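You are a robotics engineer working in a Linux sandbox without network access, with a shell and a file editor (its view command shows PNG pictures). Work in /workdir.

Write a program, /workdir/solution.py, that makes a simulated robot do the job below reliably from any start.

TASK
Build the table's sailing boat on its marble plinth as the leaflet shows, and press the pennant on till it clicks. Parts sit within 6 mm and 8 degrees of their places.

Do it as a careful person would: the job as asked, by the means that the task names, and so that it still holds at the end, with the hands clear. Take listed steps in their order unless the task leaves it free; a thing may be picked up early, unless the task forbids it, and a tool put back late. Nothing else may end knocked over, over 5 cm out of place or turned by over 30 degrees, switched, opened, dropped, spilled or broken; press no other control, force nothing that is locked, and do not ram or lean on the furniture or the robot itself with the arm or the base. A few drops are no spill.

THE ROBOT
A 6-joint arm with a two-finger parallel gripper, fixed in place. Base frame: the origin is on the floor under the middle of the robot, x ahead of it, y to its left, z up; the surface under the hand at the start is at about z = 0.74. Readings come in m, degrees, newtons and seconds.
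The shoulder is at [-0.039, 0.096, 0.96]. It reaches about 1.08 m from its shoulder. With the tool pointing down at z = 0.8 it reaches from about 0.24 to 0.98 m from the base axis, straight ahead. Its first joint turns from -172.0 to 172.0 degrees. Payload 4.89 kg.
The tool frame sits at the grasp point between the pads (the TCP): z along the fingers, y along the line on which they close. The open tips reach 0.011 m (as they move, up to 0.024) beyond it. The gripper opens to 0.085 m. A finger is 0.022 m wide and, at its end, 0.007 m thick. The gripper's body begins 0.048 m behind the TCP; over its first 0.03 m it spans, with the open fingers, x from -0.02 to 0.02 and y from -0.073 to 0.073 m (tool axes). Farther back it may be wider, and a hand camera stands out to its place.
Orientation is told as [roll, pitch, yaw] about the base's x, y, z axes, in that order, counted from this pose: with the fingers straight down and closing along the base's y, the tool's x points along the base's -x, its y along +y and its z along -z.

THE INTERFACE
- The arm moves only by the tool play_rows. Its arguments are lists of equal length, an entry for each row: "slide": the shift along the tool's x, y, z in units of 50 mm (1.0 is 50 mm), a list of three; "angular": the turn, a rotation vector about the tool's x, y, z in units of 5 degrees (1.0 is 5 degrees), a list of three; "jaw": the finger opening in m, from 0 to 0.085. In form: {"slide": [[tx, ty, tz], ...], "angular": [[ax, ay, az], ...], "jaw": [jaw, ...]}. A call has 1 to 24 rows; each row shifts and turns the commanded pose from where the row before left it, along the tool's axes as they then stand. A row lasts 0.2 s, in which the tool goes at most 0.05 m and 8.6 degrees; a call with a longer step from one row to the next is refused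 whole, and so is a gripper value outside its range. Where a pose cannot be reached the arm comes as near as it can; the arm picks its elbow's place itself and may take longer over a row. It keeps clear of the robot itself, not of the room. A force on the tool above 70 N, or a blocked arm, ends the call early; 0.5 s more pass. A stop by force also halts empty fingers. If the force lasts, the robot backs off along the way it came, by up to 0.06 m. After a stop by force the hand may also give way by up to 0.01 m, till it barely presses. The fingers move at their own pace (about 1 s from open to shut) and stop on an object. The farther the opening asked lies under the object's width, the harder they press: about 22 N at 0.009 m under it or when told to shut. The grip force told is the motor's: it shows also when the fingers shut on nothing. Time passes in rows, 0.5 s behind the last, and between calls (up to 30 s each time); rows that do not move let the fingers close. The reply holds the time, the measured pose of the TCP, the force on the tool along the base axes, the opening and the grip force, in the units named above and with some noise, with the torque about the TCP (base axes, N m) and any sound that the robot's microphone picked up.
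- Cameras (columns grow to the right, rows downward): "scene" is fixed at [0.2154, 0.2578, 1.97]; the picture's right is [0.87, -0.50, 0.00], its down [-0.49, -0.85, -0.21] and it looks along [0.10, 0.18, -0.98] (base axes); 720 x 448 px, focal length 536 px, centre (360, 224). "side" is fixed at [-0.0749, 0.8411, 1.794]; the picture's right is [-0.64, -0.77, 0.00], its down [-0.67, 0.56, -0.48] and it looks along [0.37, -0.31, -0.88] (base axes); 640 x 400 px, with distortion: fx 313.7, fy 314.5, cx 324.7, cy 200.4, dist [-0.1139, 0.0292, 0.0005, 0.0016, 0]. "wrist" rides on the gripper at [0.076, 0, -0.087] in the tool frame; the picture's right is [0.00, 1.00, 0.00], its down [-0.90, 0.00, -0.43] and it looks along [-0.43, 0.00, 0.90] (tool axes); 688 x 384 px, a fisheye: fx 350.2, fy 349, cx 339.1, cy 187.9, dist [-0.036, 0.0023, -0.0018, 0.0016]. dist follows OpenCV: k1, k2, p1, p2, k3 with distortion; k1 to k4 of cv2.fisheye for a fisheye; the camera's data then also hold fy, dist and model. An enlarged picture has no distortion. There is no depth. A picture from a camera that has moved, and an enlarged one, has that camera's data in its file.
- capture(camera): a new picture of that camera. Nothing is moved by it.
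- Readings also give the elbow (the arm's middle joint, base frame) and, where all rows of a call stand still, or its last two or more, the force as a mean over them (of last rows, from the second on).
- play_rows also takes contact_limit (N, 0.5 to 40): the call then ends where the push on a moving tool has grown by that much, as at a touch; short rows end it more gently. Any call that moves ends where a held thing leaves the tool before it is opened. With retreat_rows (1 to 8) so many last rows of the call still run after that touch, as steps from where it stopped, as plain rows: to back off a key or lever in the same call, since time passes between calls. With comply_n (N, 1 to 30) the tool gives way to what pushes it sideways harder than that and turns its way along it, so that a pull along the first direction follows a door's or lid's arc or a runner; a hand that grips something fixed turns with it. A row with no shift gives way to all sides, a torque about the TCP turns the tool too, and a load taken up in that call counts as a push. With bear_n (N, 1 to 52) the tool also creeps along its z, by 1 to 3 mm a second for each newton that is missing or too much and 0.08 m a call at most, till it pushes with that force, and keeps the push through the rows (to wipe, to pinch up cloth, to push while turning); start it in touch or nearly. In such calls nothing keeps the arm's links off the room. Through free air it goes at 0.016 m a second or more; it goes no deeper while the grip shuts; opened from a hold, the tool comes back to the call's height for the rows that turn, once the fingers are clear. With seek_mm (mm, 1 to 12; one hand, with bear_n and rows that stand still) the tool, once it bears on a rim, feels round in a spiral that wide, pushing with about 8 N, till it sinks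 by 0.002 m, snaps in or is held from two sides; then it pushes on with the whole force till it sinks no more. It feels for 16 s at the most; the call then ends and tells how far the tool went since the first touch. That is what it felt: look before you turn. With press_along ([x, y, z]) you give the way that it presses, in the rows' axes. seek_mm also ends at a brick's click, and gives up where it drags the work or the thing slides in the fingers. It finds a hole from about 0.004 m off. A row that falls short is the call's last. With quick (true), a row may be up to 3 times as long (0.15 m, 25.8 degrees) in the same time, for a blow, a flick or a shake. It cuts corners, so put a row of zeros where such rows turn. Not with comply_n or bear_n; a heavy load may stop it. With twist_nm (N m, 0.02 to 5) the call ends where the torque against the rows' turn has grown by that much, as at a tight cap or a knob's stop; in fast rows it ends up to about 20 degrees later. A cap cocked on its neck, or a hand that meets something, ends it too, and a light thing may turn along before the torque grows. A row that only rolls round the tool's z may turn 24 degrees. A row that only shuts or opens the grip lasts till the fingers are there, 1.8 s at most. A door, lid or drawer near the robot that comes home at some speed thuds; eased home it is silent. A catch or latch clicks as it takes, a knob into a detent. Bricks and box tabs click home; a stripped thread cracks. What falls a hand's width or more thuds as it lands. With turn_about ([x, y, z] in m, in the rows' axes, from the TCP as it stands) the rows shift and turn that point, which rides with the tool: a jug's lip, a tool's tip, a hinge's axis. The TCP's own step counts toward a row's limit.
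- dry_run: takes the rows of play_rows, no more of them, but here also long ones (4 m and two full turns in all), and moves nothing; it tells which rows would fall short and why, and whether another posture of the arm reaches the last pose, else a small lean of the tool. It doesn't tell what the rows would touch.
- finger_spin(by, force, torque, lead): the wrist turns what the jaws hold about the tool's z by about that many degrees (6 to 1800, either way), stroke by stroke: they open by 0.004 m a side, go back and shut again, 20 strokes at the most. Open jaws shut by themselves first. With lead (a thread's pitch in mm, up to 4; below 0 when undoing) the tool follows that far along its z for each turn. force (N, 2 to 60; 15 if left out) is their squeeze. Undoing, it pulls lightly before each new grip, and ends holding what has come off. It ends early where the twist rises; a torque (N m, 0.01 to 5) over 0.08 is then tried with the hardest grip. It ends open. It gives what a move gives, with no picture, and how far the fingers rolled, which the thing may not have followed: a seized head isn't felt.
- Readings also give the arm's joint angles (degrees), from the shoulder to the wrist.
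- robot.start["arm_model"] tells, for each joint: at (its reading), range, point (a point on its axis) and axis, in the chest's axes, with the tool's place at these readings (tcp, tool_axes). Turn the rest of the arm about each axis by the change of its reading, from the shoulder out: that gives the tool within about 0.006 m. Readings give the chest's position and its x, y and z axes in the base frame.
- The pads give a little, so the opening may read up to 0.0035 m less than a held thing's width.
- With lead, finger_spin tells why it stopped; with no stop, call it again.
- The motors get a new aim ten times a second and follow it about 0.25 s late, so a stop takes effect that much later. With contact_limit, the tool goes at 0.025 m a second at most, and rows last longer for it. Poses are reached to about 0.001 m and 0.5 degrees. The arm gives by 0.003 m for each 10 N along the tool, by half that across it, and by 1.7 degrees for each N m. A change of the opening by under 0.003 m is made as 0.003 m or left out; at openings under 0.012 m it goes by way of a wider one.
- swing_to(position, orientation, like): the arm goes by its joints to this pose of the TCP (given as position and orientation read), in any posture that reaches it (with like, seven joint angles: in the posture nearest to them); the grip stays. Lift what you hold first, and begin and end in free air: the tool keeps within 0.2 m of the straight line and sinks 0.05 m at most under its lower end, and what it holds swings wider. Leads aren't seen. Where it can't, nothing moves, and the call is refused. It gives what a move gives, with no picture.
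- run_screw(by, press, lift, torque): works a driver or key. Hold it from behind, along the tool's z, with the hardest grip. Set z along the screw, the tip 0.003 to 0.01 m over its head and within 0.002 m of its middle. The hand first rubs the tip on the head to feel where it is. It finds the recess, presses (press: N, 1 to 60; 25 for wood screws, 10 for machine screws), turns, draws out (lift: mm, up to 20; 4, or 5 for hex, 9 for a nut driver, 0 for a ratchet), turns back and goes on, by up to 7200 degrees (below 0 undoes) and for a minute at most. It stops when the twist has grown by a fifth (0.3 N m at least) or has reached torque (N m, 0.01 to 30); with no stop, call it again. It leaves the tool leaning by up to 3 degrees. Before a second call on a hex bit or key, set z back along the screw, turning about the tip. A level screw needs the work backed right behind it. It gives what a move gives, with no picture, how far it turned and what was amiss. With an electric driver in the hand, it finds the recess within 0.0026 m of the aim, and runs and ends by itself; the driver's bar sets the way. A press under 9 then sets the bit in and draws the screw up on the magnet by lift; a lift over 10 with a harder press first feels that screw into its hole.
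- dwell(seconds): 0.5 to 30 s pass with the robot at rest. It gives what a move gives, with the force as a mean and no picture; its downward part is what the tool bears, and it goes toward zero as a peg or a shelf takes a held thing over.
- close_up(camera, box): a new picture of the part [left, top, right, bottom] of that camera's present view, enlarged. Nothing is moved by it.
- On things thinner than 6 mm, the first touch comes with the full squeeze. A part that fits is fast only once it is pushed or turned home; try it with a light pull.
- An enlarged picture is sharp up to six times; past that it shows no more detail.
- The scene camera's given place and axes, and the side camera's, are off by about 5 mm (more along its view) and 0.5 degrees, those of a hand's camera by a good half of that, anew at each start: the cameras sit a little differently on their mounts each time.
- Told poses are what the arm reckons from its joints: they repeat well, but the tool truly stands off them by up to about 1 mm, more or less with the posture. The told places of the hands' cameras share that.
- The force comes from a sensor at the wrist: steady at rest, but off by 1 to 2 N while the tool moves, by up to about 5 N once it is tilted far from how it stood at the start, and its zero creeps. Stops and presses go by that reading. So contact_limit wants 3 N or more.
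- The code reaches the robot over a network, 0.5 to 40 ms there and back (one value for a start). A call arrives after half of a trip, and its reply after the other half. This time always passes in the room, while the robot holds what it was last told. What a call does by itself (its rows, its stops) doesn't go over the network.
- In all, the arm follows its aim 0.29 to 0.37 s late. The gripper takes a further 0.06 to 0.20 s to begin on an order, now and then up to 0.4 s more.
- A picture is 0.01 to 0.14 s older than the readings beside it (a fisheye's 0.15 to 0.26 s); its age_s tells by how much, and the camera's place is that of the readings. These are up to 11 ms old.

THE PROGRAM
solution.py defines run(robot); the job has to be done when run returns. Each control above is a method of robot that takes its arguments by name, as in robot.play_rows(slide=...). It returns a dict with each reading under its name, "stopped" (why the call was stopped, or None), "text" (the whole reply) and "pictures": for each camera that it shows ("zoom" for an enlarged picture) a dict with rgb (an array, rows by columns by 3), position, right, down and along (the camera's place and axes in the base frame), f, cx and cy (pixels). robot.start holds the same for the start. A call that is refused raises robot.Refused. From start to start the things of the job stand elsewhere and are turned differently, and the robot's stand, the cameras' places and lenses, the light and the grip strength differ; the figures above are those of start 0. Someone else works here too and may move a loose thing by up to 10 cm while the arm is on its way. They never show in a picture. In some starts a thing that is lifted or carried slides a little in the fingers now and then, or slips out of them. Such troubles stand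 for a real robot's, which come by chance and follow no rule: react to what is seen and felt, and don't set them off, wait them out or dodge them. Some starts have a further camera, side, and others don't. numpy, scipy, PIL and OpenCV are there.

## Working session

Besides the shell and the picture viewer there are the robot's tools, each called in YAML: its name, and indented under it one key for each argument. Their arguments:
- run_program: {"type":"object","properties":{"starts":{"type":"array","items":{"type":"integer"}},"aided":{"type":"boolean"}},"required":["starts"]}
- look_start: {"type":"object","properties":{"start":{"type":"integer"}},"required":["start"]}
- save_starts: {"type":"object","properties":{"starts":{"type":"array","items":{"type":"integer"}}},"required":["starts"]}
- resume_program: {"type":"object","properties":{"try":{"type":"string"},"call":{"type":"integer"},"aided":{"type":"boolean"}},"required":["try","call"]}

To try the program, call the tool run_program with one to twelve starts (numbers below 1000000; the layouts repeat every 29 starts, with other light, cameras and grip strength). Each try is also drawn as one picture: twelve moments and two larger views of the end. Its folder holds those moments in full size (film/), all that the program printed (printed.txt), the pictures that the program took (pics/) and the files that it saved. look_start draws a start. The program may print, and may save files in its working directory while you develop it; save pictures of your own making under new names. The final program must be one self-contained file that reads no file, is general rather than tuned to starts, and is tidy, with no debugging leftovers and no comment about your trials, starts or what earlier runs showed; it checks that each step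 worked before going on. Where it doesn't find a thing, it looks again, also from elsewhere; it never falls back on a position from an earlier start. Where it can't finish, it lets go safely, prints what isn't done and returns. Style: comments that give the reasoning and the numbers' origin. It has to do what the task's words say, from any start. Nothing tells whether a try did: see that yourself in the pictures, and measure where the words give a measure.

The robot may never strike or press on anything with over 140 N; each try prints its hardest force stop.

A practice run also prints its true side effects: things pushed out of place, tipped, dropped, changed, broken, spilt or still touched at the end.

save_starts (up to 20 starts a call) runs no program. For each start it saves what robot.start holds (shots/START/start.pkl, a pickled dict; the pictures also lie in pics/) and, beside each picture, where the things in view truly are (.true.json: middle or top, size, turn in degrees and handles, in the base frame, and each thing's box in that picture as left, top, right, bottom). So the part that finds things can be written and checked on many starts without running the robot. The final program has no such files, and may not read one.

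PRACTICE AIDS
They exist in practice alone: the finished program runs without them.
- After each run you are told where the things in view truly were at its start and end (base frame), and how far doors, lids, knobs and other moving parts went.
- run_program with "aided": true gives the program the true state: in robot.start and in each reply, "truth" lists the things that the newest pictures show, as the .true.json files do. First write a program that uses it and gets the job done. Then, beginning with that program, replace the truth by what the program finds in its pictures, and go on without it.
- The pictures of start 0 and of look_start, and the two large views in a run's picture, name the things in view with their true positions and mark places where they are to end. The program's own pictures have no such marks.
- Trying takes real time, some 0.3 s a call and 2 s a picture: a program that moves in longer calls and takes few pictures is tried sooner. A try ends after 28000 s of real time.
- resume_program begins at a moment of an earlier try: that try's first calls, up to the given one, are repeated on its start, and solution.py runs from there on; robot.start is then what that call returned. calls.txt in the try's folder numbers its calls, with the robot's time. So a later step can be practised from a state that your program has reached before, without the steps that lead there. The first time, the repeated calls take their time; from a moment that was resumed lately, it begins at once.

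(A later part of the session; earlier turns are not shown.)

```bash
cd /workdir && cat src/00_head.py src/10_geometry.py src/55_arm.py src/60_world.py
```

```text
"""Builds the sailing boat on its plinth in the leaflet's order, and presses the pennant home.

Each thing on the table has a small painted model. The scene camera tells roughly where the things
lie. The hand's camera, calibrated on the plinth, then fits the models' outlines to about half a
millimetre, which the tenons need: they have 0.3 mm of play on each side and a 0.9 mm chamfer.

Every step of the leaflet goes the same way:
  1. Choose a hold that has room both where the part lies and where it has to go. If there is
     none, the part is set down on the way and taken anew, or first pushed out of its corner.
  2. Look at the part once more, grip it and weigh it.
  3. Look at the held part and its hole or peg in one picture, and lower it by feel.
  4. Let go, and measure how it sits. A part that has slipped or been moved is looked for again.
"""

import copy
from collections import namedtuple
from functools import cached_property, lru_cache
from heapq import heappop, heappush
from itertools import chain, islice, product
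from operator import itemgetter

import cv2
import numpy as np
from scipy.ndimage import gaussian_filter1d
from scipy.spatial import ConvexHull, cKDTree
from scipy.spatial.transform import Rotation

# --------------------------------------------------------------------------- geometry
# Poses are 4 x 4 matrices, lengths are metres, and angles are degrees.

UP = np.array([0.0, 0.0, 1.0])


def pose(position=(0, 0, 0), rotation=None):
    result = np.eye(4)
    result[:3, 3] = position
    if rotation is not None:
        result[:3, :3] = rotation
    return result


def turn(axis, degrees):
    """A pure rotation about "x", "y", "z" or a unit vector."""
    if isinstance(axis, str):
        axis = np.eye(3)["xyz".index(axis)]
    return pose(rotation=cv2.Rodrigues(np.radians(degrees) * np.asarray(axis, float))[0])


def nudge(step):
    """The pose for six numbers: a shift and a rotation vector in radians."""
    return pose(step[:3], cv2.Rodrigues(np.array(step[3:6], float))[0])


def as_step(transform):
    """The inverse of nudge."""
    return np.r_[transform[:3, 3], Rotation.from_matrix(transform[:3, :3]).as_rotvec()]


def inverse(transform):
    back = transform[:3, :3].T
    return pose(-back @ transform[:3, 3], back)


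def apply(transform, points):
    return np.asarray(points, float) @ transform[:3, :3].T + transform[:3, 3]


def shifted(transform, shift):
    """The same pose, moved along the base axes."""
    return pose(transform[:3, 3] + shift, transform[:3, :3])


def unit(vectors):
    vectors = np.asarray(vectors, float)
    return vectors / np.maximum(np.linalg.norm(vectors, axis=-1, keepdims=True), 1e-12)


def angle_between(first, second):
    return float(np.degrees(np.arccos(np.clip(unit(first) @ unit(second), -1, 1))))


def tipping(start, end):
    """The least rotation that takes one direction to another."""
    axis = np.cross(start, end)
    return turn(unit(axis) if np.linalg.norm(axis) > 1e-9 else "x", angle_between(start, end))


def difference(first, second):
    """The distance and the angle between two poses."""
    cosine = (np.trace(first[:3, :3].T @ second[:3, :3]) - 1) / 2
    return (float(np.linalg.norm(first[:3, 3] - second[:3, 3])),
            float(np.degrees(np.arccos(np.clip(cosine, -1, 1)))))


def between(first, second, share):
    """The pose that lies the given share of the straight way from one pose to another."""
    swing = as_step(inverse(first) @ second)[3:] * share
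    return pose(first[:3, 3] * (1 - share) + second[:3, 3] * share,
                first[:3, :3] @ cv2.Rodrigues(swing)[0])


def heading(transform):
    return float(np.degrees(np.arctan2(transform[1, 0], transform[0, 0])))


# --------------------------------------------------------------------------- driving the arm

OPEN = 0.085
EMPTY = 0.0012        # a smaller opening holds nothing: the thinnest piece of the kit has 2 mm


class Trouble(Exception):
    """A step did not work out; whoever catches this looks again and tries anew."""


class Hopeless(Exception):
    """There is nothing left to try."""


class Arm:
    """Turns poses into rows. Rows add up on the commanded pose, so `aim` keeps track of that."""

    def __init__(self, robot):
        self.robot = robot
        self.reply = robot.start
        self.aim = self.tool
        self.jaw = min(self.width, OPEN)
        self.still = True
        self.clicked = False
        self.part = None          # the name of the part that it holds
        self.hold = None          # the tool's pose in that part's frame

    @property
    def tool(self):
        """The measured pose of the TCP."""
        rotation = Rotation.from_euler("xyz", self.reply["orientation"], degrees=True).as_matrix()
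        return pose(self.reply["position"], rotation * (-1, 1, -1))

    @property
    def joints(self):
        return np.delete(self.reply["joint angles"], 2)       # the third reading is no joint

    @property
    def width(self):
        return max(0.0, self.reply["grip_width"])

    @property
    def held_place(self):
        return self.tool @ inverse(self.hold)

    @property
    def load(self):
        """The held part's points in the tool frame, if there is one."""
        return apply(inverse(self.hold), SHAPES[self.part].cloud) if self.part else None

    def carried(self, tool):
        """The held part as a body, with the tool at the given pose."""
        return [(SHAPES[self.part], tool @ inverse(self.hold))] if self.part else []

    def check_held(self):
        if self.part and (self.width < EMPTY or "left the tool" in self.reply["text"]):
            name, self.part = self.part, None
            raise Trouble(f"the {name} has slipped out of the fingers")

    def note(self, reply):
        self.reply = reply
        self.clicked |= "snap" in reply["text"] or "click" in reply["text"]

    def play(self, poses, **options):
        """Goes through the poses, a row each. Returns why it stopped early, or None."""
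        rows = []
        for last, one in zip([self.aim, *poses], poses):        # a row takes 0.05 m and 8.6 degrees
            shift, swing = difference(last, one)
            count = int(max(shift / 0.049, swing / 8.4)) + 1
            rows += [between(last, one, (k + 1) / count) for k in range(count)]
        for begin in range(0, len(rows), 24):
            chunk = [self.aim, *rows[begin:begin + 24]]
            steps = np.array([as_step(inverse(a) @ b) for a, b in zip(chunk, chunk[1:])])
            self.note(self.robot.play_rows(slide=(steps[:, :3] / 0.05).tolist(),
                                           angular=(np.degrees(steps[:, 3:]) / 5).tolist(),
                                           jaw=[float(self.jaw)] * len(steps), **options))
            self.aim, self.still = chunk[-1], False
            fell_short = "out of reach" in self.reply["text"]
            if stopped := self.reply["stopped"] or (fell_short and "fell short"):
                # A touch leaves the commanded turn as it was; other stops take the measured one.
                touch = "on the row's line" in stopped and not np.any(np.abs(steps[:, 3:]) > 1e-4)
                self.aim = pose(self.tool[:3, 3], (self.aim if touch else self.tool)[:3, :3])
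                return stopped
        return None

    def straight(self, target, row=0.02, **options):
        """Goes straight to a commanded pose, in rows of at most the given length."""
        shift, swing = difference(self.aim, target)
        count = int(max(shift / row, swing / min(7.0, row * 500))) + 1
        poses = [between(self.aim, target, (k + 1) / count) for k in range(count)]
        return self.play(poses, **options)

    def slide(self, shift, row=0.02, **options):
        return self.straight(shifted(self.aim, shift), row, **options)

    def reach(self, target, row=0.01, within=0.0003, point=(0, 0, 0)):
        """Brings the measured pose to the target, making up for the play in the joints.

        Turns are only reached to 0.5 degrees, which is 1.7 mm at the main mast's foot. So what
        is left of them is made up for by a shift, at the point of the tool frame that matters.
        """
        self.straight(target, row)
        spot = pose(point)
        for _ in range(4):
            error = as_step(inverse(self.tool @ spot) @ target @ spot)
            error[3:] *= np.degrees(np.linalg.norm(error[3:])) > 0.6
            if np.linalg.norm(error[:3]) < within and not error[3:].any():
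                break
            self.straight(self.aim @ spot @ nudge(0.9 * error) @ inverse(spot), row)

    def go(self, room, target, opening=OPEN):
        """Goes to a pose by a free way.

        A way that is free for open fingers need not be free for shut ones, so empty fingers take
        their new opening at rest, at the end that has more room.
        """
        goal, change = joints_for(target), not self.part and opening != self.jaw
        if goal is None:
            raise Trouble("a pose is out of reach")
        if change and (room.finger_gap(self.joints, self.width, opening)
                       > room.finger_gap(goal, self.width, opening)):
            self.grip(opening)
        # `aim` drifts off the true commanded pose. A measured turn is good to 0.5 degrees only,
        # so it counts half.
        self.aim = pose(self.tool[:3, 3], between(self.aim, self.tool, 0.5)[:3, :3])
        rows = room.path(self.joints, goal, self.width, self.load)
        if not rows:
            raise Trouble("there is no free way for the arm")
        stopped = self.play(rows)
        self.check_held()
        if stopped:
            raise Trouble(f"the arm {stopped}")
        if change and opening != self.jaw:
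            self.grip(opening)

    def grip(self, opening):
        self.jaw = float(np.clip(opening, 0, OPEN))
        self.play([self.aim])

    def rest(self):
        """Lets the arm come to rest, since a picture is up to 0.26 s older than its readings."""
        if not self.still:
            self.feel()

    def feel(self):
        """The force on the tool at rest. Its zero depends on the tilt, so only changes count."""
        self.note(self.robot.dwell(seconds=0.5))
        self.still = True
        return np.array(self.reply["mean force"])


# --------------------------------------------------------------------------- what stands where

class Berth:
    """A place for a part: on a peg or in a hole of a carrier, or on the table if there is none.

    `entry` is how far the part has to rise to come free.
    """

    def __init__(self, carrier, offset, entry=0.0):
        self.carrier, self.offset, self.entry = carrier, offset, entry


def seat(carrier, x, y, z, entry, yaw=0):
    return Berth(carrier, pose(np.array([x, y, z]) / 1000) @ turn("z", yaw), entry / 1000)


# The leaflet's steps, in its order. The lifebuoy looks the same after each quarter turn.
STEPS = {
    "hull": [seat("plinth", 10, 0, 76, 16)],
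    "cabin": [seat("hull", DECK_HOLES["main sail"], 0, 0, 12)],
    "lifebuoy": [seat("hull", 70, 0, 0, 16, yaw) for yaw in (0, 90, 180, 270)],
    **{name: [seat("hull", DECK_HOLES[name], 0, 0, TENON)]
       for name in ("wheel", "rudder", "mizzen", "jib")},
    "main sail": [seat("hull", DECK_HOLES["main sail"], 0, 0, TENON + 20)],     # through the cabin
    "pennant": [seat("main sail", 0, 0, 165, 13)],
}
# How the kit is handed over in its two blocks, and the hole in each that is left empty.
STOWED = {
    "mizzen": seat("sail block", 60, -35, 30, TENON),
    "main sail": seat("sail block", 60, 35, 30, TENON),
    "jib": seat("fittings block", 40, 35, 30, TENON),
    "pennant": seat("fittings block", 60, -35, 30, 10),
}
SPARE_HOLES = [seat(block, x, -35, 30, TENON, yaw) for block, x in SPARE_X.items()
               for yaw in (0, 90, 180, 270)]
# A pennant that lies flat cannot be pinched at its flag's tip; with the flag on its pin, it can.
PENNANT_PROPS = [Berth("fittings block", pose((0.06, -0.035, 0.041)) @ turn("z", yaw) @ turn("y", 9)
                       @ turn("x", roll) @ pose((0.022, 0, -0.0116)))
                 for yaw in (90, 135, 180) for roll in (-90, 90)]
WITH_TENON = ("wheel", "rudder", "mizzen", "jib", "main sail")


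def spare_berths(name):
    """The holes and pegs in the blocks that take a part."""
    return ([STOWED[name]] if name in STOWED else []) + (SPARE_HOLES if name in WITH_TENON else [])


class World:
    """The places of the things, and which of them rides on which."""

    def __init__(self):
        self.places, self.berths = {}, {}
        self.cloth = None         # the table's outline

    def set(self, name, place):
        """Notes a thing's place and the peg or hole that it is on, if any. Its riders go along."""
        for rider in self.family(name)[1:]:
            self.places[rider] = place @ inverse(self.places[name]) @ self.places[rider]
        self.places[name], self.berths[name] = place, None
        least = np.inf
        for berth in STEPS.get(name, []) + spare_berths(name):
            if berth.carrier in self.places:
                offset = inverse(self.place_of(berth)) @ place
                x, y, z = offset[:3, 3]
                swing = difference(offset, np.eye(4))[1]
                entered = np.hypot(x, y) < 0.006 and -0.004 < z < berth.entry
                if entered and offset[2, 2] > 0.96 and swing < least:       # upright to 16 degrees
                    self.berths[name], least = berth, swing

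    def settle(self, name, berth):
        """Notes that a part has been left in a berth. In its hole, a tenon leans 2 degrees aft."""
        lean = 2 if berth.carrier and name in WITH_TENON else 0
        self.set(name, self.place_of(berth) @ turn("y", -lean))

    def forget(self, name):
        del self.places[name], self.berths[name]

    def family(self, name):
        """A thing and all that rides on it."""
        riders = [other for other, berth in self.berths.items() if berth and berth.carrier == name]
        return [name] + [member for rider in riders for member in self.family(rider)]

    def seated(self, name, shift=0.003, swing=5.0):
        """Whether a part sits as the leaflet shows, with a reserve on the 6 mm and 8 degrees."""
        berth = self.berths.get(name)
        if berth not in STEPS[name]:
            return False
        off = difference(self.place_of(berth), self.places[name])
        return off[0] < shift and off[1] < swing

    def berth_now(self, name):
        """The berth that a part is to be taken from, as it truly stands there."""
        return Berth(None, self.places[name], self.berths[name].entry if self.berths[name] else 0.0)

    def bodies(self, without=()):
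        return [(SHAPES[name], place) for name, place in self.places.items() if name not in without]

    def place_of(self, berth):
        return berth.offset if berth.carrier is None else self.places[berth.carrier] @ berth.offset

    def assembly(self, name):
        """One shape for a thing with its riders, in the thing's frame."""
        members = self.family(name)
        if len(members) == 1:
            return SHAPES[name]
        back = inverse(self.places[name])
        return joined({member: back @ self.places[member] for member in members})

    def on_cloth(self, point):
        """How far a point lies inside the table's outline."""
        return cv2.pointPolygonTest(self.cloth, tuple(point[:2].tolist()), True)

    def ground(self, point, without=()):
        """The point of the table, or of a thing on it, that lies right under a point."""
        fall = trace(point, -UP[None], self.bodies(without))[0][0]
        return point - min(fall, point[2] - TABLE) * UP

    def free_spot(self, name):
        """A spot on the table, in easy reach and near the part, with room for the hand round it."""
        tree = Room(self.bodies([name])).tree
        near = self.places.get(name, self.places["plinth"])[:3, 3]
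        spots = [SHOULDER * (1, 1, 0) + (out * np.cos(angle), out * np.sin(angle), TABLE)
                 for out in np.arange(0.4, 0.75, 0.04) for angle in np.radians(range(-150, 150, 4))]
        need = SHAPES[name].radius + 0.1

        def merit(spot):
            room = min(tree.query(spot + 0.03 * UP)[0], self.on_cloth(spot) + 0.02, need)
            return room - 0.03 * np.linalg.norm(spot - near)

        return max(spots, key=merit)


def joined(offsets):
    """One shape from several of the kit's, each at its offset."""
    return Shape([(apply(offset, points / 1000) * 1000, paint)
                  for name, offset in offsets.items() for points, paint in SOLIDS[name]])
```

```bash
cd /workdir && cat src/70_eyes.py src/75_scout.py
```

```text
# --------------------------------------------------------------------------- taking pictures

SKY = TABLE + 0.22            # above the tallest mast in its block
FOLDED = (3, 95, 98, 90)      # joints two to five for a hand drawn in, 0.35 m over the table
WOODEN = [PAINT[paint] for paint in ("wood", "pine", "brass", "orange")]


def some(points, count=40):
    """An even sample of a cloud."""
    return points[::max(1, len(points) // count)]


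def cheapest(options, extra):
    """Of (cost, option) pairs, the option that is cheapest with its extra cost; or None.

    The extra costs take long to work out, so they are asked for only while they can matter.
    """
    best = np.inf, None
    for cost, option in sorted(options, key=itemgetter(0)):
        if cost >= best[0]:
            break
        best = min(best, (cost + extra(option), option), key=itemgetter(0))
    return best[1]


def plainly_seen(eye, points, screens, behind):
    """The share of the points that no screen hides, and that have no wood behind them."""
    rays = unit(points - eye)
    free = trace(eye, rays, screens)[0] > np.linalg.norm(points - eye, axis=1) - 0.002
    return float(np.mean(free & ~np.isin(trace(eye, rays, behind)[3], WOODEN)))


class Eyes:
    """Takes pictures, and brings the arm to where a camera sees what is wanted."""

    def __init__(self, arm, world):
        self.arm, self.world = arm, world
        self.lenses = arm.robot.start["pictures"]
        self.wrist_fix = np.eye(4)        # how the hand's camera sits off its told pose
        self.scene = Picture(self.lenses["scene"])        # keeps the scene camera's true pose
        self.scene.hidden = arm_mask(self.scene, arm.joints)
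        self.table_pixels = None
        self.outline_table(self.scene)

    def outline_table(self, picture):
        self.table_pixels = table_outline(picture)
        self.world.cloth = picture.at_height(self.table_pixels, TABLE)[:, :2].astype(np.float32)

    def from_above(self, data):
        picture = Picture(data, self.arm.tool, self.arm.width).seen_from(self.scene.camera)
        picture.hidden = arm_mask(picture, self.arm.joints)
        return picture

    def overview(self, new_outline=False):
        """A picture of the scene camera, in which all but the table top is masked."""
        self.arm.rest()
        picture = self.from_above(self.arm.robot.capture(camera="scene")["pictures"]["scene"])
        picture.hand += self.arm.carried(self.arm.tool)
        if new_outline:
            self.outline_table(picture)
        table = cv2.fillConvexPoly(np.zeros(picture.hidden.shape, np.uint8), self.table_pixels, 1)
        picture.hidden |= table == 0
        return picture

    def aside_poses(self):
        """Two poses that keep the arm out of the scene camera's way, the nearer one first."""
        moments = cv2.moments(self.world.cloth)
        x, y = np.array([moments["m10"], moments["m01"]]) / moments["m00"] - SHOULDER[:2]
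        now = self.arm.joints
        # The hand stands 15 degrees left of the upper arm, so it comes 60 degrees to either side.
        bases = np.degrees(np.arctan2(y, x)) + (-80, 45)
        bases = np.clip(bases, JOINT_LOW[0] + 1, JOINT_HIGH[0] - 1)
        return [posture([base, *FOLDED, np.clip(now[5], -160, 160)])[0]
                for base in sorted(bases, key=lambda base: abs(base - now[0]))]

    def enlarge(self, camera, pixels, border):
        """The data of an enlarged, square picture round some pixels of a camera's view."""
        size = np.array(self.lenses[camera]["rgb"].shape[1::-1])
        pixels = np.clip(pixels, 0, size)
        half = np.ptp(pixels, axis=0).max() / 2 + border
        half = np.clip(half, size.max() / 12, size.min() / 2 - 1)       # sixfold is the sharpest
        middle = np.clip((pixels.min(0) + pixels.max(0)) / 2, half + 0.5, size - half - 0.5)
        corners = np.r_[middle - half, middle + half].tolist()
        self.arm.rest()
        return self.arm.robot.close_up(camera=camera, box=corners)["pictures"]["zoom"]

    def close_up(self, points, margin=0.01):
        """An enlarged picture from the hand of the points, as far as its camera sees them."""
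        lens = self.lenses["wrist"]
        local = apply(inverse(self.arm.tool @ CAMERA), points)
        off_axis = np.arctan2(np.hypot(local[:, 0], local[:, 1]), local[:, 2])[:, None]
        pixels = unit(local[:, :2]) * lens["f"] * off_axis * (1 + lens["dist"][0] * off_axis ** 2)
        data = self.enlarge("wrist", pixels + (lens["cx"], lens["cy"]),
                            margin * lens["f"] / np.median(local[:, 2]))
        picture = Picture(data, self.arm.tool, self.arm.width)
        picture.cloth = self.world.cloth
        return picture.seen_from(picture.mount @ self.wrist_fix)

    def close_up_from_above(self, points):
        picture = self.from_above(self.enlarge("scene", self.scene.project(points), 15))
        picture.play = 0.002      # its pose was found at the table's level, and the arm errs too
        return picture

    def move(self, options, extra, gap, floor=TABLE):
        """Goes to the cheapest of some (cost, tool pose) pairs that leaves the given gap."""
        arm, room = self.arm, Room(self.world.bodies(), floor)
        load = arm.load

        def free(joints):
            if arm.part:
                return room.gap(joints, arm.width, load) > gap
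            return room.gap(joints, OPEN) > gap and room.finger_gap(joints, 0, OPEN) > gap / 3

        reachable = [(cost + 0.5 * travel(arm.joints, joints), (tool, joints))
                     for cost, tool in options if (joints := joints_for(tool)) is not None]
        best = cheapest(reachable, lambda option: extra(*option) if free(option[1]) else np.inf)
        if best is None:
            raise Trouble("the arm finds no place to look from")
        arm.go(room, best[0])

    def view(self, points, others, margin=0.01, headings=None, lean=0, floor=TABLE):
        """Goes to where the hand's camera sees the points past the other bodies, and looks.

        The look is to have one of the `headings`, and the hand about the given `lean`; the camera
        looks 25.5 degrees flatter than the hand leans.
        """
        middle = (points.min(0) + points.max(0)) / 2
        # The picture spans 31 degrees to each side, and the fingers reach 0.13 m past the camera.
        distance = max(0.19, 2.0 * (np.linalg.norm(points - middle, axis=1).max() + margin))
        hand = hand_shape(round((self.arm.width if self.arm.part else OPEN) * 1000))
        options = []
        for yaw, tilt, more in product(range(0, 360, 15), (-15, 0, 15, 30), (0, 0.05, 0.12, 0.2)):
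            astray = np.abs((yaw - np.array(headings or yaw) + 180) % 360 - 180).min()
            options.append(((astray + abs(tilt - lean)) / 40 + more / 0.1,
                            pose(middle) @ turn("z", yaw) @ turn("y", 180 - tilt)
                            @ pose(-apply(CAMERA, (0, 0, distance + more)))))

        def hidden(tool, _):
            eye = apply(tool, CAMERA[:3, 3])
            screens = [*others, (hand, tool), *self.arm.carried(tool)]
            return (5 - 4 * in_sight(eye, some(points), screens)
                    - plainly_seen(eye, some(points), [], others))

        self.move(options, hidden, 0.028, floor)
        picture = self.close_up(points, margin)
        picture.hand += self.arm.carried(self.arm.tool)
        return picture

    def view_berth(self, hover, mouth, carrier):
        """A picture from beside a berth, of the held part and of the hole or peg it is to meet.

        Right over the berth the part would hide the hole, and wood does not show before wood.
        """
        arm, bodies = self.arm, self.world.bodies()
        hand, others = hand_shape(round(arm.width * 1000)), self.world.bodies([carrier])
        load = arm.load
        heights = apply(hover, load)[:, 2]
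        foot = some(load[heights < heights.min() + 0.02])

        def unclear(tool, _):
            camera = tool @ CAMERA
            local = apply(inverse(camera), mouth)
            framed = np.mean(np.all(np.abs(local[:, :2]) < local[:, 2:] * (0.8, 0.5), axis=1))
            screens = [*others, (hand, tool), *arm.carried(tool)]
            return 0.3 * (2 - plainly_seen(camera[:3, 3], apply(tool, foot), [], bodies)
                          - framed * plainly_seen(camera[:3, 3], some(mouth), screens, others))

        self.move([(up + out, shifted(hover, out * turn("z", yaw)[:3, 0] + up * UP))
                   for up, out, yaw in product((0, 0.02, 0.05, 0.1, 0.16), (0.03, 0.05, 0.08, 0.12),
                                               range(0, 360, 30))], unclear, 0.012)
        return self.close_up(np.vstack([apply(arm.tool, load), mouth]))

    def view_held(self):
        """Pictures of the held part from both cameras.

        The hand's camera sees a flat part edge on, and cannot tell how far it has slid or swung
        between the pads. So the hand leans aside till the scene camera sees the part's side.
        It stays well over the table, and each new call looks from a new angle.
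        """
        arm, bodies, eye = self.arm, self.world.bodies(), self.scene.eye
        hand, load = hand_shape(round(arm.width * 1000)), some(arm.load, 80)

        def unclear(tool, joints):
            points = apply(tool, load)
            rays = unit(points - eye)
            middles, radii = arm_cover(joints)
            passes = np.linalg.norm(np.cross(middles - eye, rays[:, None]), axis=2)
            on_cloth = [cv2.pointPolygonTest(self.table_pixels, pixel, True) > 15
                        for pixel in self.scene.project(points).tolist()]
            share = np.mean(np.all(passes > radii, axis=1) & on_cloth)
            return 2 - (1.5 * share * plainly_seen(eye, points, [(hand, tool)], bodies)
                        + 0.5 * plainly_seen(apply(tool, CAMERA[:3, 3]), points, [], bodies))

        options = []
        for x, y, z, yaw, lean in product((-0.2, -0.1, 0, 0.1, 0.2), (-0.2, -0.1, 0, 0.1, 0.2),
                                          (0.16, 0.26), range(0, 360, 30), (-60, -45, 45, 60)):
            tool = (pose(self.world.places["plinth"][:3, 3] + (x, y, z))
                    @ turn("z", yaw) @ turn("x", 180 + lean))
            if difference(tool, arm.tool)[1] > 40:
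                edgewise = 1 - abs(tool[:3, 1] @ unit(tool[:3, 3] - eye))
                near_edge = max(0, 0.25 - self.world.on_cloth(tool[:3, 3]))
                options.append((edgewise + 5 * near_edge, tool))
        self.move(options, unclear, 0.025)
        points = apply(arm.tool, arm.load)
        return [self.close_up(points), self.close_up_from_above(points)]


# --------------------------------------------------------------------------- finding things

PRESENT = 0.15        # a thing scores 0.25 to 0.75 where it is, and under 0.15 elsewhere
LOOSE_PARTS = ("hull", "cabin", "lifebuoy", "rudder", "wheel")
ASLANT = (55, 125, 235, 305)      # headings, from the bow, that show a part's lean both ways


def yaw_step(shape):
    return 6 if shape.radius > 0.08 else 15


def lying(name, shift, yaw):
    """The spreads for a thing on a flat. A part may rock by 1 mm; the plinth and blocks cannot."""
    rise = 1.0 if name in STEPS else 0.05
    tilt = np.degrees(rise / 1000 / SHAPES[name].radius)
    return spreads((shift, shift, rise / 2), (tilt, tilt, yaw))


def best_of(fits, enough=np.inf):
    """The best of some fits; the rest is not worked out once one is good enough."""
    best = None
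    for one in fits:
        if best is None or one.merit > best.merit + 0.05:       # the earlier ones are likelier
            best = one
        if best.merit > enough:
            break
    return best


def right_way_round(best, twins):
    """Of a fit and those of its twins, the one that explains clearly the most borders.

    The least difference is a peg's hole, with 22 to 28 mm of border; half of that has to show.
    """
    return max([best, *twins], key=lambda one: one.proof + 0.012 * (one is best))


def name_plate(place, pictures):
    """How plainly the pictures show the plinth's name plate; below zero if it is not there.

    Even in deep shadow its ends stand out from the marble by 0.2; plain marble varies by 0.02.
    """
    def shade(picture, xs):
        spots = apply(place, box(xs, (-50.4,), (6, 10, 14)) / 1000)
        return np.median(tone(picture.sample(picture.project(spots)[None])[0]), axis=0)

    inner = np.arange(20, 33, 2)
    return sum(min(np.linalg.norm(shade(picture, end * inner) - shade(picture, end * (inner + 18)))
                   for end in (-1, 1)) - 0.1
               for picture in pictures if unit(picture.eye - place[:3, 3]) @ place[:3, 1] < -0.4)


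class Scout:
    """Finds the things, and keeps their places in the world up to date."""

    def __init__(self, eyes):
        self.eyes, self.arm, self.world = eyes, eyes.arm, eyes.world
        self.bow = None           # the way in which the plinth points

    def company(self, name):
        """A thing's shape with all that rides on it, and the other bodies."""
        return self.world.assembly(name), self.world.bodies(self.world.family(name))

    def candidates(self, picture, name, count=3):
        """The likeliest places of a thing in a wide picture, the best one first."""
        shape, others = self.company(name)
        evidence = Evidence(picture, others, shape.radius, picture.eye[2] - TABLE)
        found = []
        for pixel in evidence.spots(shape, 6):
            # A part that has fallen may lie on top of whatever is known to stand there.
            reach = evidence.picture.trace([pixel], others if name in STEPS else [])[0][0]
            flat = max(TABLE, picture.eye[2] + reach * evidence.picture.rays([pixel])[0, 2])
            middle = flat + apply(RESTS[name][0], shape.middle)[2]
            x, y, _ = evidence.picture.at_height([pixel], middle)[0]
            found += evidence.search(shape, RESTS[name], np.array([x, y, flat]),
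                                     0.6 * shape.radius, yaw_step(shape))
        if shape.radius < 0.08:
            return leading(found, shape, count, apart=180)
        fits = [fit([picture], shape, place, spreads((10, 10, 0.1), (0.01, 0.01, 5)), others, 0.016)
                for place in leading(found, shape, count)]
        fits.sort(key=lambda one: -one.support - evidence.presence(shape, one.place)[0])
        return [one.place for one in fits]

    def best_fit(self, name, pictures, evidences, found, spread):
        """Fits the leading guesses; returns the best fit, or None if none is borne out."""
        shape, others = self.company(name)

        def fitted(guess):
            return fit(pictures, shape, guess, spread, others, min(0.012, shape.radius / 6))

        def merit(one):
            presence = np.mean([evidence.presence(shape, one.place)[0] for evidence in evidences])
            # Glare, or wood behind wood, lowers the presence; a fine outline makes up for that.
            total = one.support + presence
            return total - 2 * (not one.sound or (presence < PRESENT and total < 0.85))

        best = max(map(fitted, leading(found, shape, 5)), key=merit)
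        best = right_way_round(best, [fitted(best.place @ twin) for twin in TWINS.get(name, [])])
        return best if merit(best) > 0 else None

    def identify(self, name, guess):
        """Looks at a likely place from close by: does the thing lie there, and how?"""
        shape, others = self.company(name)
        self.world.set(name, guess)
        points, spot = apply(guess, shape.cloud), apply(guess, shape.middle)
        pictures, evidences = [], []

        def look(*how):
            pictures.append(self.eyes.view(points, others, *how))
            distance = np.linalg.norm(spot - pictures[-1].eye)
            evidences.append(Evidence(pictures[-1], others, shape.radius, distance))

        look(0.03)
        ground = self.world.ground(spot + 0.005 * UP, self.world.family(name))
        found = evidences[0].search(shape, RESTS[name], ground, 0.03, yaw_step(shape))
        best = self.best_fit(name, pictures, evidences, found, lying(name, 5, 8))
        if name in STEPS and (best.doubt > SOME_DOUBT if best else evidences[0].shows_paint(shape)):
            # It may lean on something or lie on it; a second side tells how high it is.
            look(0.04, [heading(pictures[0].camera) - 90 + side for side in (-110, 110)], 15)
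            found = search_in_space(evidences, shape, spot + 0.015 * UP, 0.04)
            found += [(np.inf, best.place)] if best else []
            best = self.best_fit(name, pictures, evidences, found, spreads(6, 15)) or best
        if best:      # one view cannot tell the plinth's ends apart, but no push turns it round
            backward = name == "plinth" and best.place[:3, 0] @ self.bow < 0
            self.world.set(name, best.place @ turn("z", 180 * backward))
        return best is not None

    def wide_pictures(self):
        """Ever new pictures of the table: with the arm on either side, then from the hand."""
        for aside in self.eyes.aside_poses():
            self.arm.go(Room(self.world.bodies()), aside)
            yield self.eyes.overview()
        for x, y in product((0, -0.3, 0.3), (0, -0.2, 0.2)):
            patch = box((x - 0.13, x + 0.13), (y - 0.1, y + 0.1), (0,))
            points = apply(self.world.places["plinth"], patch)
            yield self.eyes.view(points, self.world.bodies(), 0.04)

    def find(self, name, first=()):
        """Looks for a thing in the given pictures, then in new ones, till it is identified."""
        tried = []
        for picture in chain(first, self.wide_pictures()):
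            for guess in self.candidates(picture, name):
                spot = apply(guess, SHAPES[name].middle)
                if sum(np.linalg.norm(spot - other) < 0.015 for other in tried) < 2:
                    tried.append(spot)
                    if self.identify(name, guess):
                        return
        raise Hopeless(f"the {name} is nowhere to be seen")

    def refit(self, name, pictures, width=0.004, rises=(0,), twins=()):
        """Fits a thing where it is thought to be, and notes its place if the fit is sound."""
        shape, place, others = SHAPES[name], self.world.places[name], self.world.bodies([name])
        if self.world.berths[name] and name != "hull":        # it can only rock in its hole
            swing = np.degrees(0.002 / min(shape.radius, 0.06))
            spread, frame = spreads((1, 1, 2 if len(rises) > 1 else 1), swing), place
        else:
            spread, frame = lying(name, 2, 3), None

        def fits(guesses):
            return (fit(pictures, shape, guess, spread, others, width, frame) for guess in guesses)

        best = best_of(fits(shifted(place, rise * UP) for rise in rises), 0.45)
        best = right_way_round(best, fits(best.place @ twin for twin in twins))
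        if best.sound:
            self.world.set(name, best.place)
        return best

    def measure(self, name, sides=1, width=0.004):
        """Refits a thing in new views. It may sit higher or lower on its peg than was thought."""
        place, others = self.world.places[name], self.world.bodies([name])
        points = apply(place, SHAPES[name].cloud)
        headings, pictures = [heading(place) + yaw for yaw in ASLANT], []
        for _ in range(sides):
            pictures.append(self.eyes.view(points, others, 0.012, headings, 15))
            used = heading(pictures[-1].camera) - 90
            headings = [one for one in headings if np.cos(np.radians(one - used)) < 0.1]
        rises = (0, 0.005, 0.01, -0.005, 0.016) if self.world.berths[name] else (0,)
        twins = TWINS[name] if name == "cabin" else ()        # it fits its peg either way round
        return self.refit(name, pictures, width, rises, twins).sound

    def confirm(self, name):
        """Makes sure how a part stands. All else is aimed from the hull, so it gets two views."""
        if not self.measure(name, 2 if name == "hull" else 1):
            self.relocate(name)

    def relocate(self, name):
        """Finds a thing that a picture did not show as expected: first from two other sides."""
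        if self.measure(name, 2, 0.008):
            return
        # It may have been moved together with what it rides on.
        base, stayed = name, self.world.places[name]
        while self.world.berths[base]:
            base = self.world.berths[base].carrier
        if base != name:
            if not self.measure(base, 2, 0.008):
                self.find(base)
            moved = difference(stayed, self.world.places[name])[0] > 0.002
            if moved and self.measure(name, 2, 0.008):
                return
        if not self.identify(name, stayed):
            self.find(name)

    def refresh(self):
        """Checks in an overview that nothing has been moved, and finds what has."""
        picture = self.eyes.overview()
        evidence = Evidence(picture, [(SHAPES["leaflet"], self.world.places["leaflet"])], 0.02, 1.0)
        loose = [name for name, berth in self.world.berths.items()
                 if not berth and name != "leaflet"]
        for name in loose:
            shape, others = self.company(name)
            place = self.world.places[name]
            score, seen = evidence.presence(shape, place)
            seen *= in_sight(picture.eye, some(apply(place, shape.cloud)), others)
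            if seen > 0.7 and score < PRESENT and not self.measure(name):
                self.find(name, [picture])

    def roughly(self, name, guess, picture, others):
        """A large thing's place to a few millimetres, before the hand's camera is calibrated."""
        shape, spot = SHAPES[name], guess[:3, 3]
        evidence = Evidence(picture, others, shape.radius, np.linalg.norm(spot - picture.eye))
        best = leading(evidence.search(shape, RESTS[name], spot, 0.04, yaw_step(shape)), shape, 1)
        return fit([picture], shape, best[0], lying(name, 8, 5), others, 0.012).place

    def look_into_block(self, guess):
        """Tells which block stands at a place, and which way round, by the parts that it holds."""
        plain = SHAPES["sail block"]
        others = self.world.bodies(SPARE_X)
        room_taken = apply(guess, box(*zip(plain.low, (*plain.high[:2], SKY - TABLE))))
        outward = min((heading(guess) + yaw for yaw in (90, 270)),
                      key=lambda yaw: -turn("z", yaw)[:2, 0] @ guess[:2, 3])
        picture = self.eyes.view(room_taken, [], 0.02, [outward], 15, SKY)
        place = self.roughly("sail block", guess, picture, others)
        evidence = Evidence(picture, [*others, (plain, place)], 0.05,
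                            np.linalg.norm(place[:3, 3] - picture.eye))

        def merit(option):
            return np.mean([evidence.presence(SHAPES[part], option[1] @ berth.offset, 4)[0]
                            for part, berth in STOWED.items() if berth.carrier == option[0]])

        *_, second, best = sorted(product(SPARE_X, (place, place @ turn("z", 180))), key=merit)
        if merit(best) - merit(second) < 0.2:         # the true one leads by 0.4 or more
            raise Trouble("a block is not where the overview showed it")
        return *best, picture

    def calibrate_wrist(self):
        """Finds how the hand's camera sits, and the plinth's exact place, from four sides."""
        shape, others = self.company("plinth")
        guess = self.world.places["plinth"]
        first = self.eyes.view(apply(guess, shape.cloud), others, 0.03)
        place = self.roughly("plinth", guess, first, others)
        points = apply(place, shape.cloud)
        pictures = [self.eyes.view(points, others, 0.015, [heading(place) + yaw], lean)
                    for yaw, lean in ((60, 15), (120, -15), (240, 15), (300, -15))]
        # The task gives about 3 mm and 0.3 degrees for the camera, and 1 mm for the arm.
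        fix, plinth = calibrate(pictures, [(shape, place)], spreads(3, 0.4), lying("plinth", 6, 2))
        if plinth.support < 0.6:      # views that agree bear out 0.85 of the outline or more
            raise Trouble("the views of the plinth do not agree")
        self.eyes.wrist_fix = fix
        # The name plate and the thick peg tell the bow from the stern.
        either = [fit(pictures, shape, place, spreads(0.2, 0.05), others, 0.001)
                  for place in (plinth.place, plinth.place @ turn("z", 180))]
        place = max(either, key=lambda one: one.proof + name_plate(one.place, pictures)).place
        self.world.set("plinth", place)
        self.bow = place[:3, 0]

    def survey(self, aside):
        """Finds everything on the table. The hand stays high till the masts are known."""
        world, eyes = self.world, self.eyes
        self.arm.go(Room(world.bodies(), SKY), aside)
        world.places.clear()
        world.berths.clear()
        overview = eyes.overview(new_outline=True)
        for name in ("leaflet", "plinth", *SPARE_X, "hull"):
            world.set(name, self.candidates(overview, name)[0])
        rough = dict(world.places)

        blocks = [self.look_into_block(rough[name]) for name in SPARE_X]
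        if blocks[0][0] == blocks[1][0]:
            raise Trouble("the two blocks cannot be told apart")
        for block, place, _ in blocks:
            world.set(block, place)
        for part, berth in STOWED.items():
            world.settle(part, berth)
        self.calibrate_wrist()
        for block, place, picture in blocks:      # read anew, from where the camera truly was
            top = apply(place, SHAPES[block].high * UP)
            pixel, picture = picture.project(top), picture.seen_from(picture.mount @ eyes.wrist_fix)
            world.set(block, shifted(place, picture.at_height([pixel], top[2])[0] - top))
            for name in world.family(block):
                self.refit(name, [picture], 0.008)

        # The plinth and the blocks are now known well enough to tell how the scene camera hangs.
        anchors = [(SHAPES[name], world.places[name]) for name in ("plinth", *SPARE_X)]
        overview.mount = shifted(overview.camera, (world.places["plinth"] - rough["plinth"])[:3, 3])
        calibrate([overview], anchors, spreads(15, 0.7))
        eyes.scene.camera = overview.camera
        for name in ("leaflet", *LOOSE_PARTS):
            world.set(name, self.candidates(overview, name)[0])
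        for name in LOOSE_PARTS:
            self.find(name, [overview])
```

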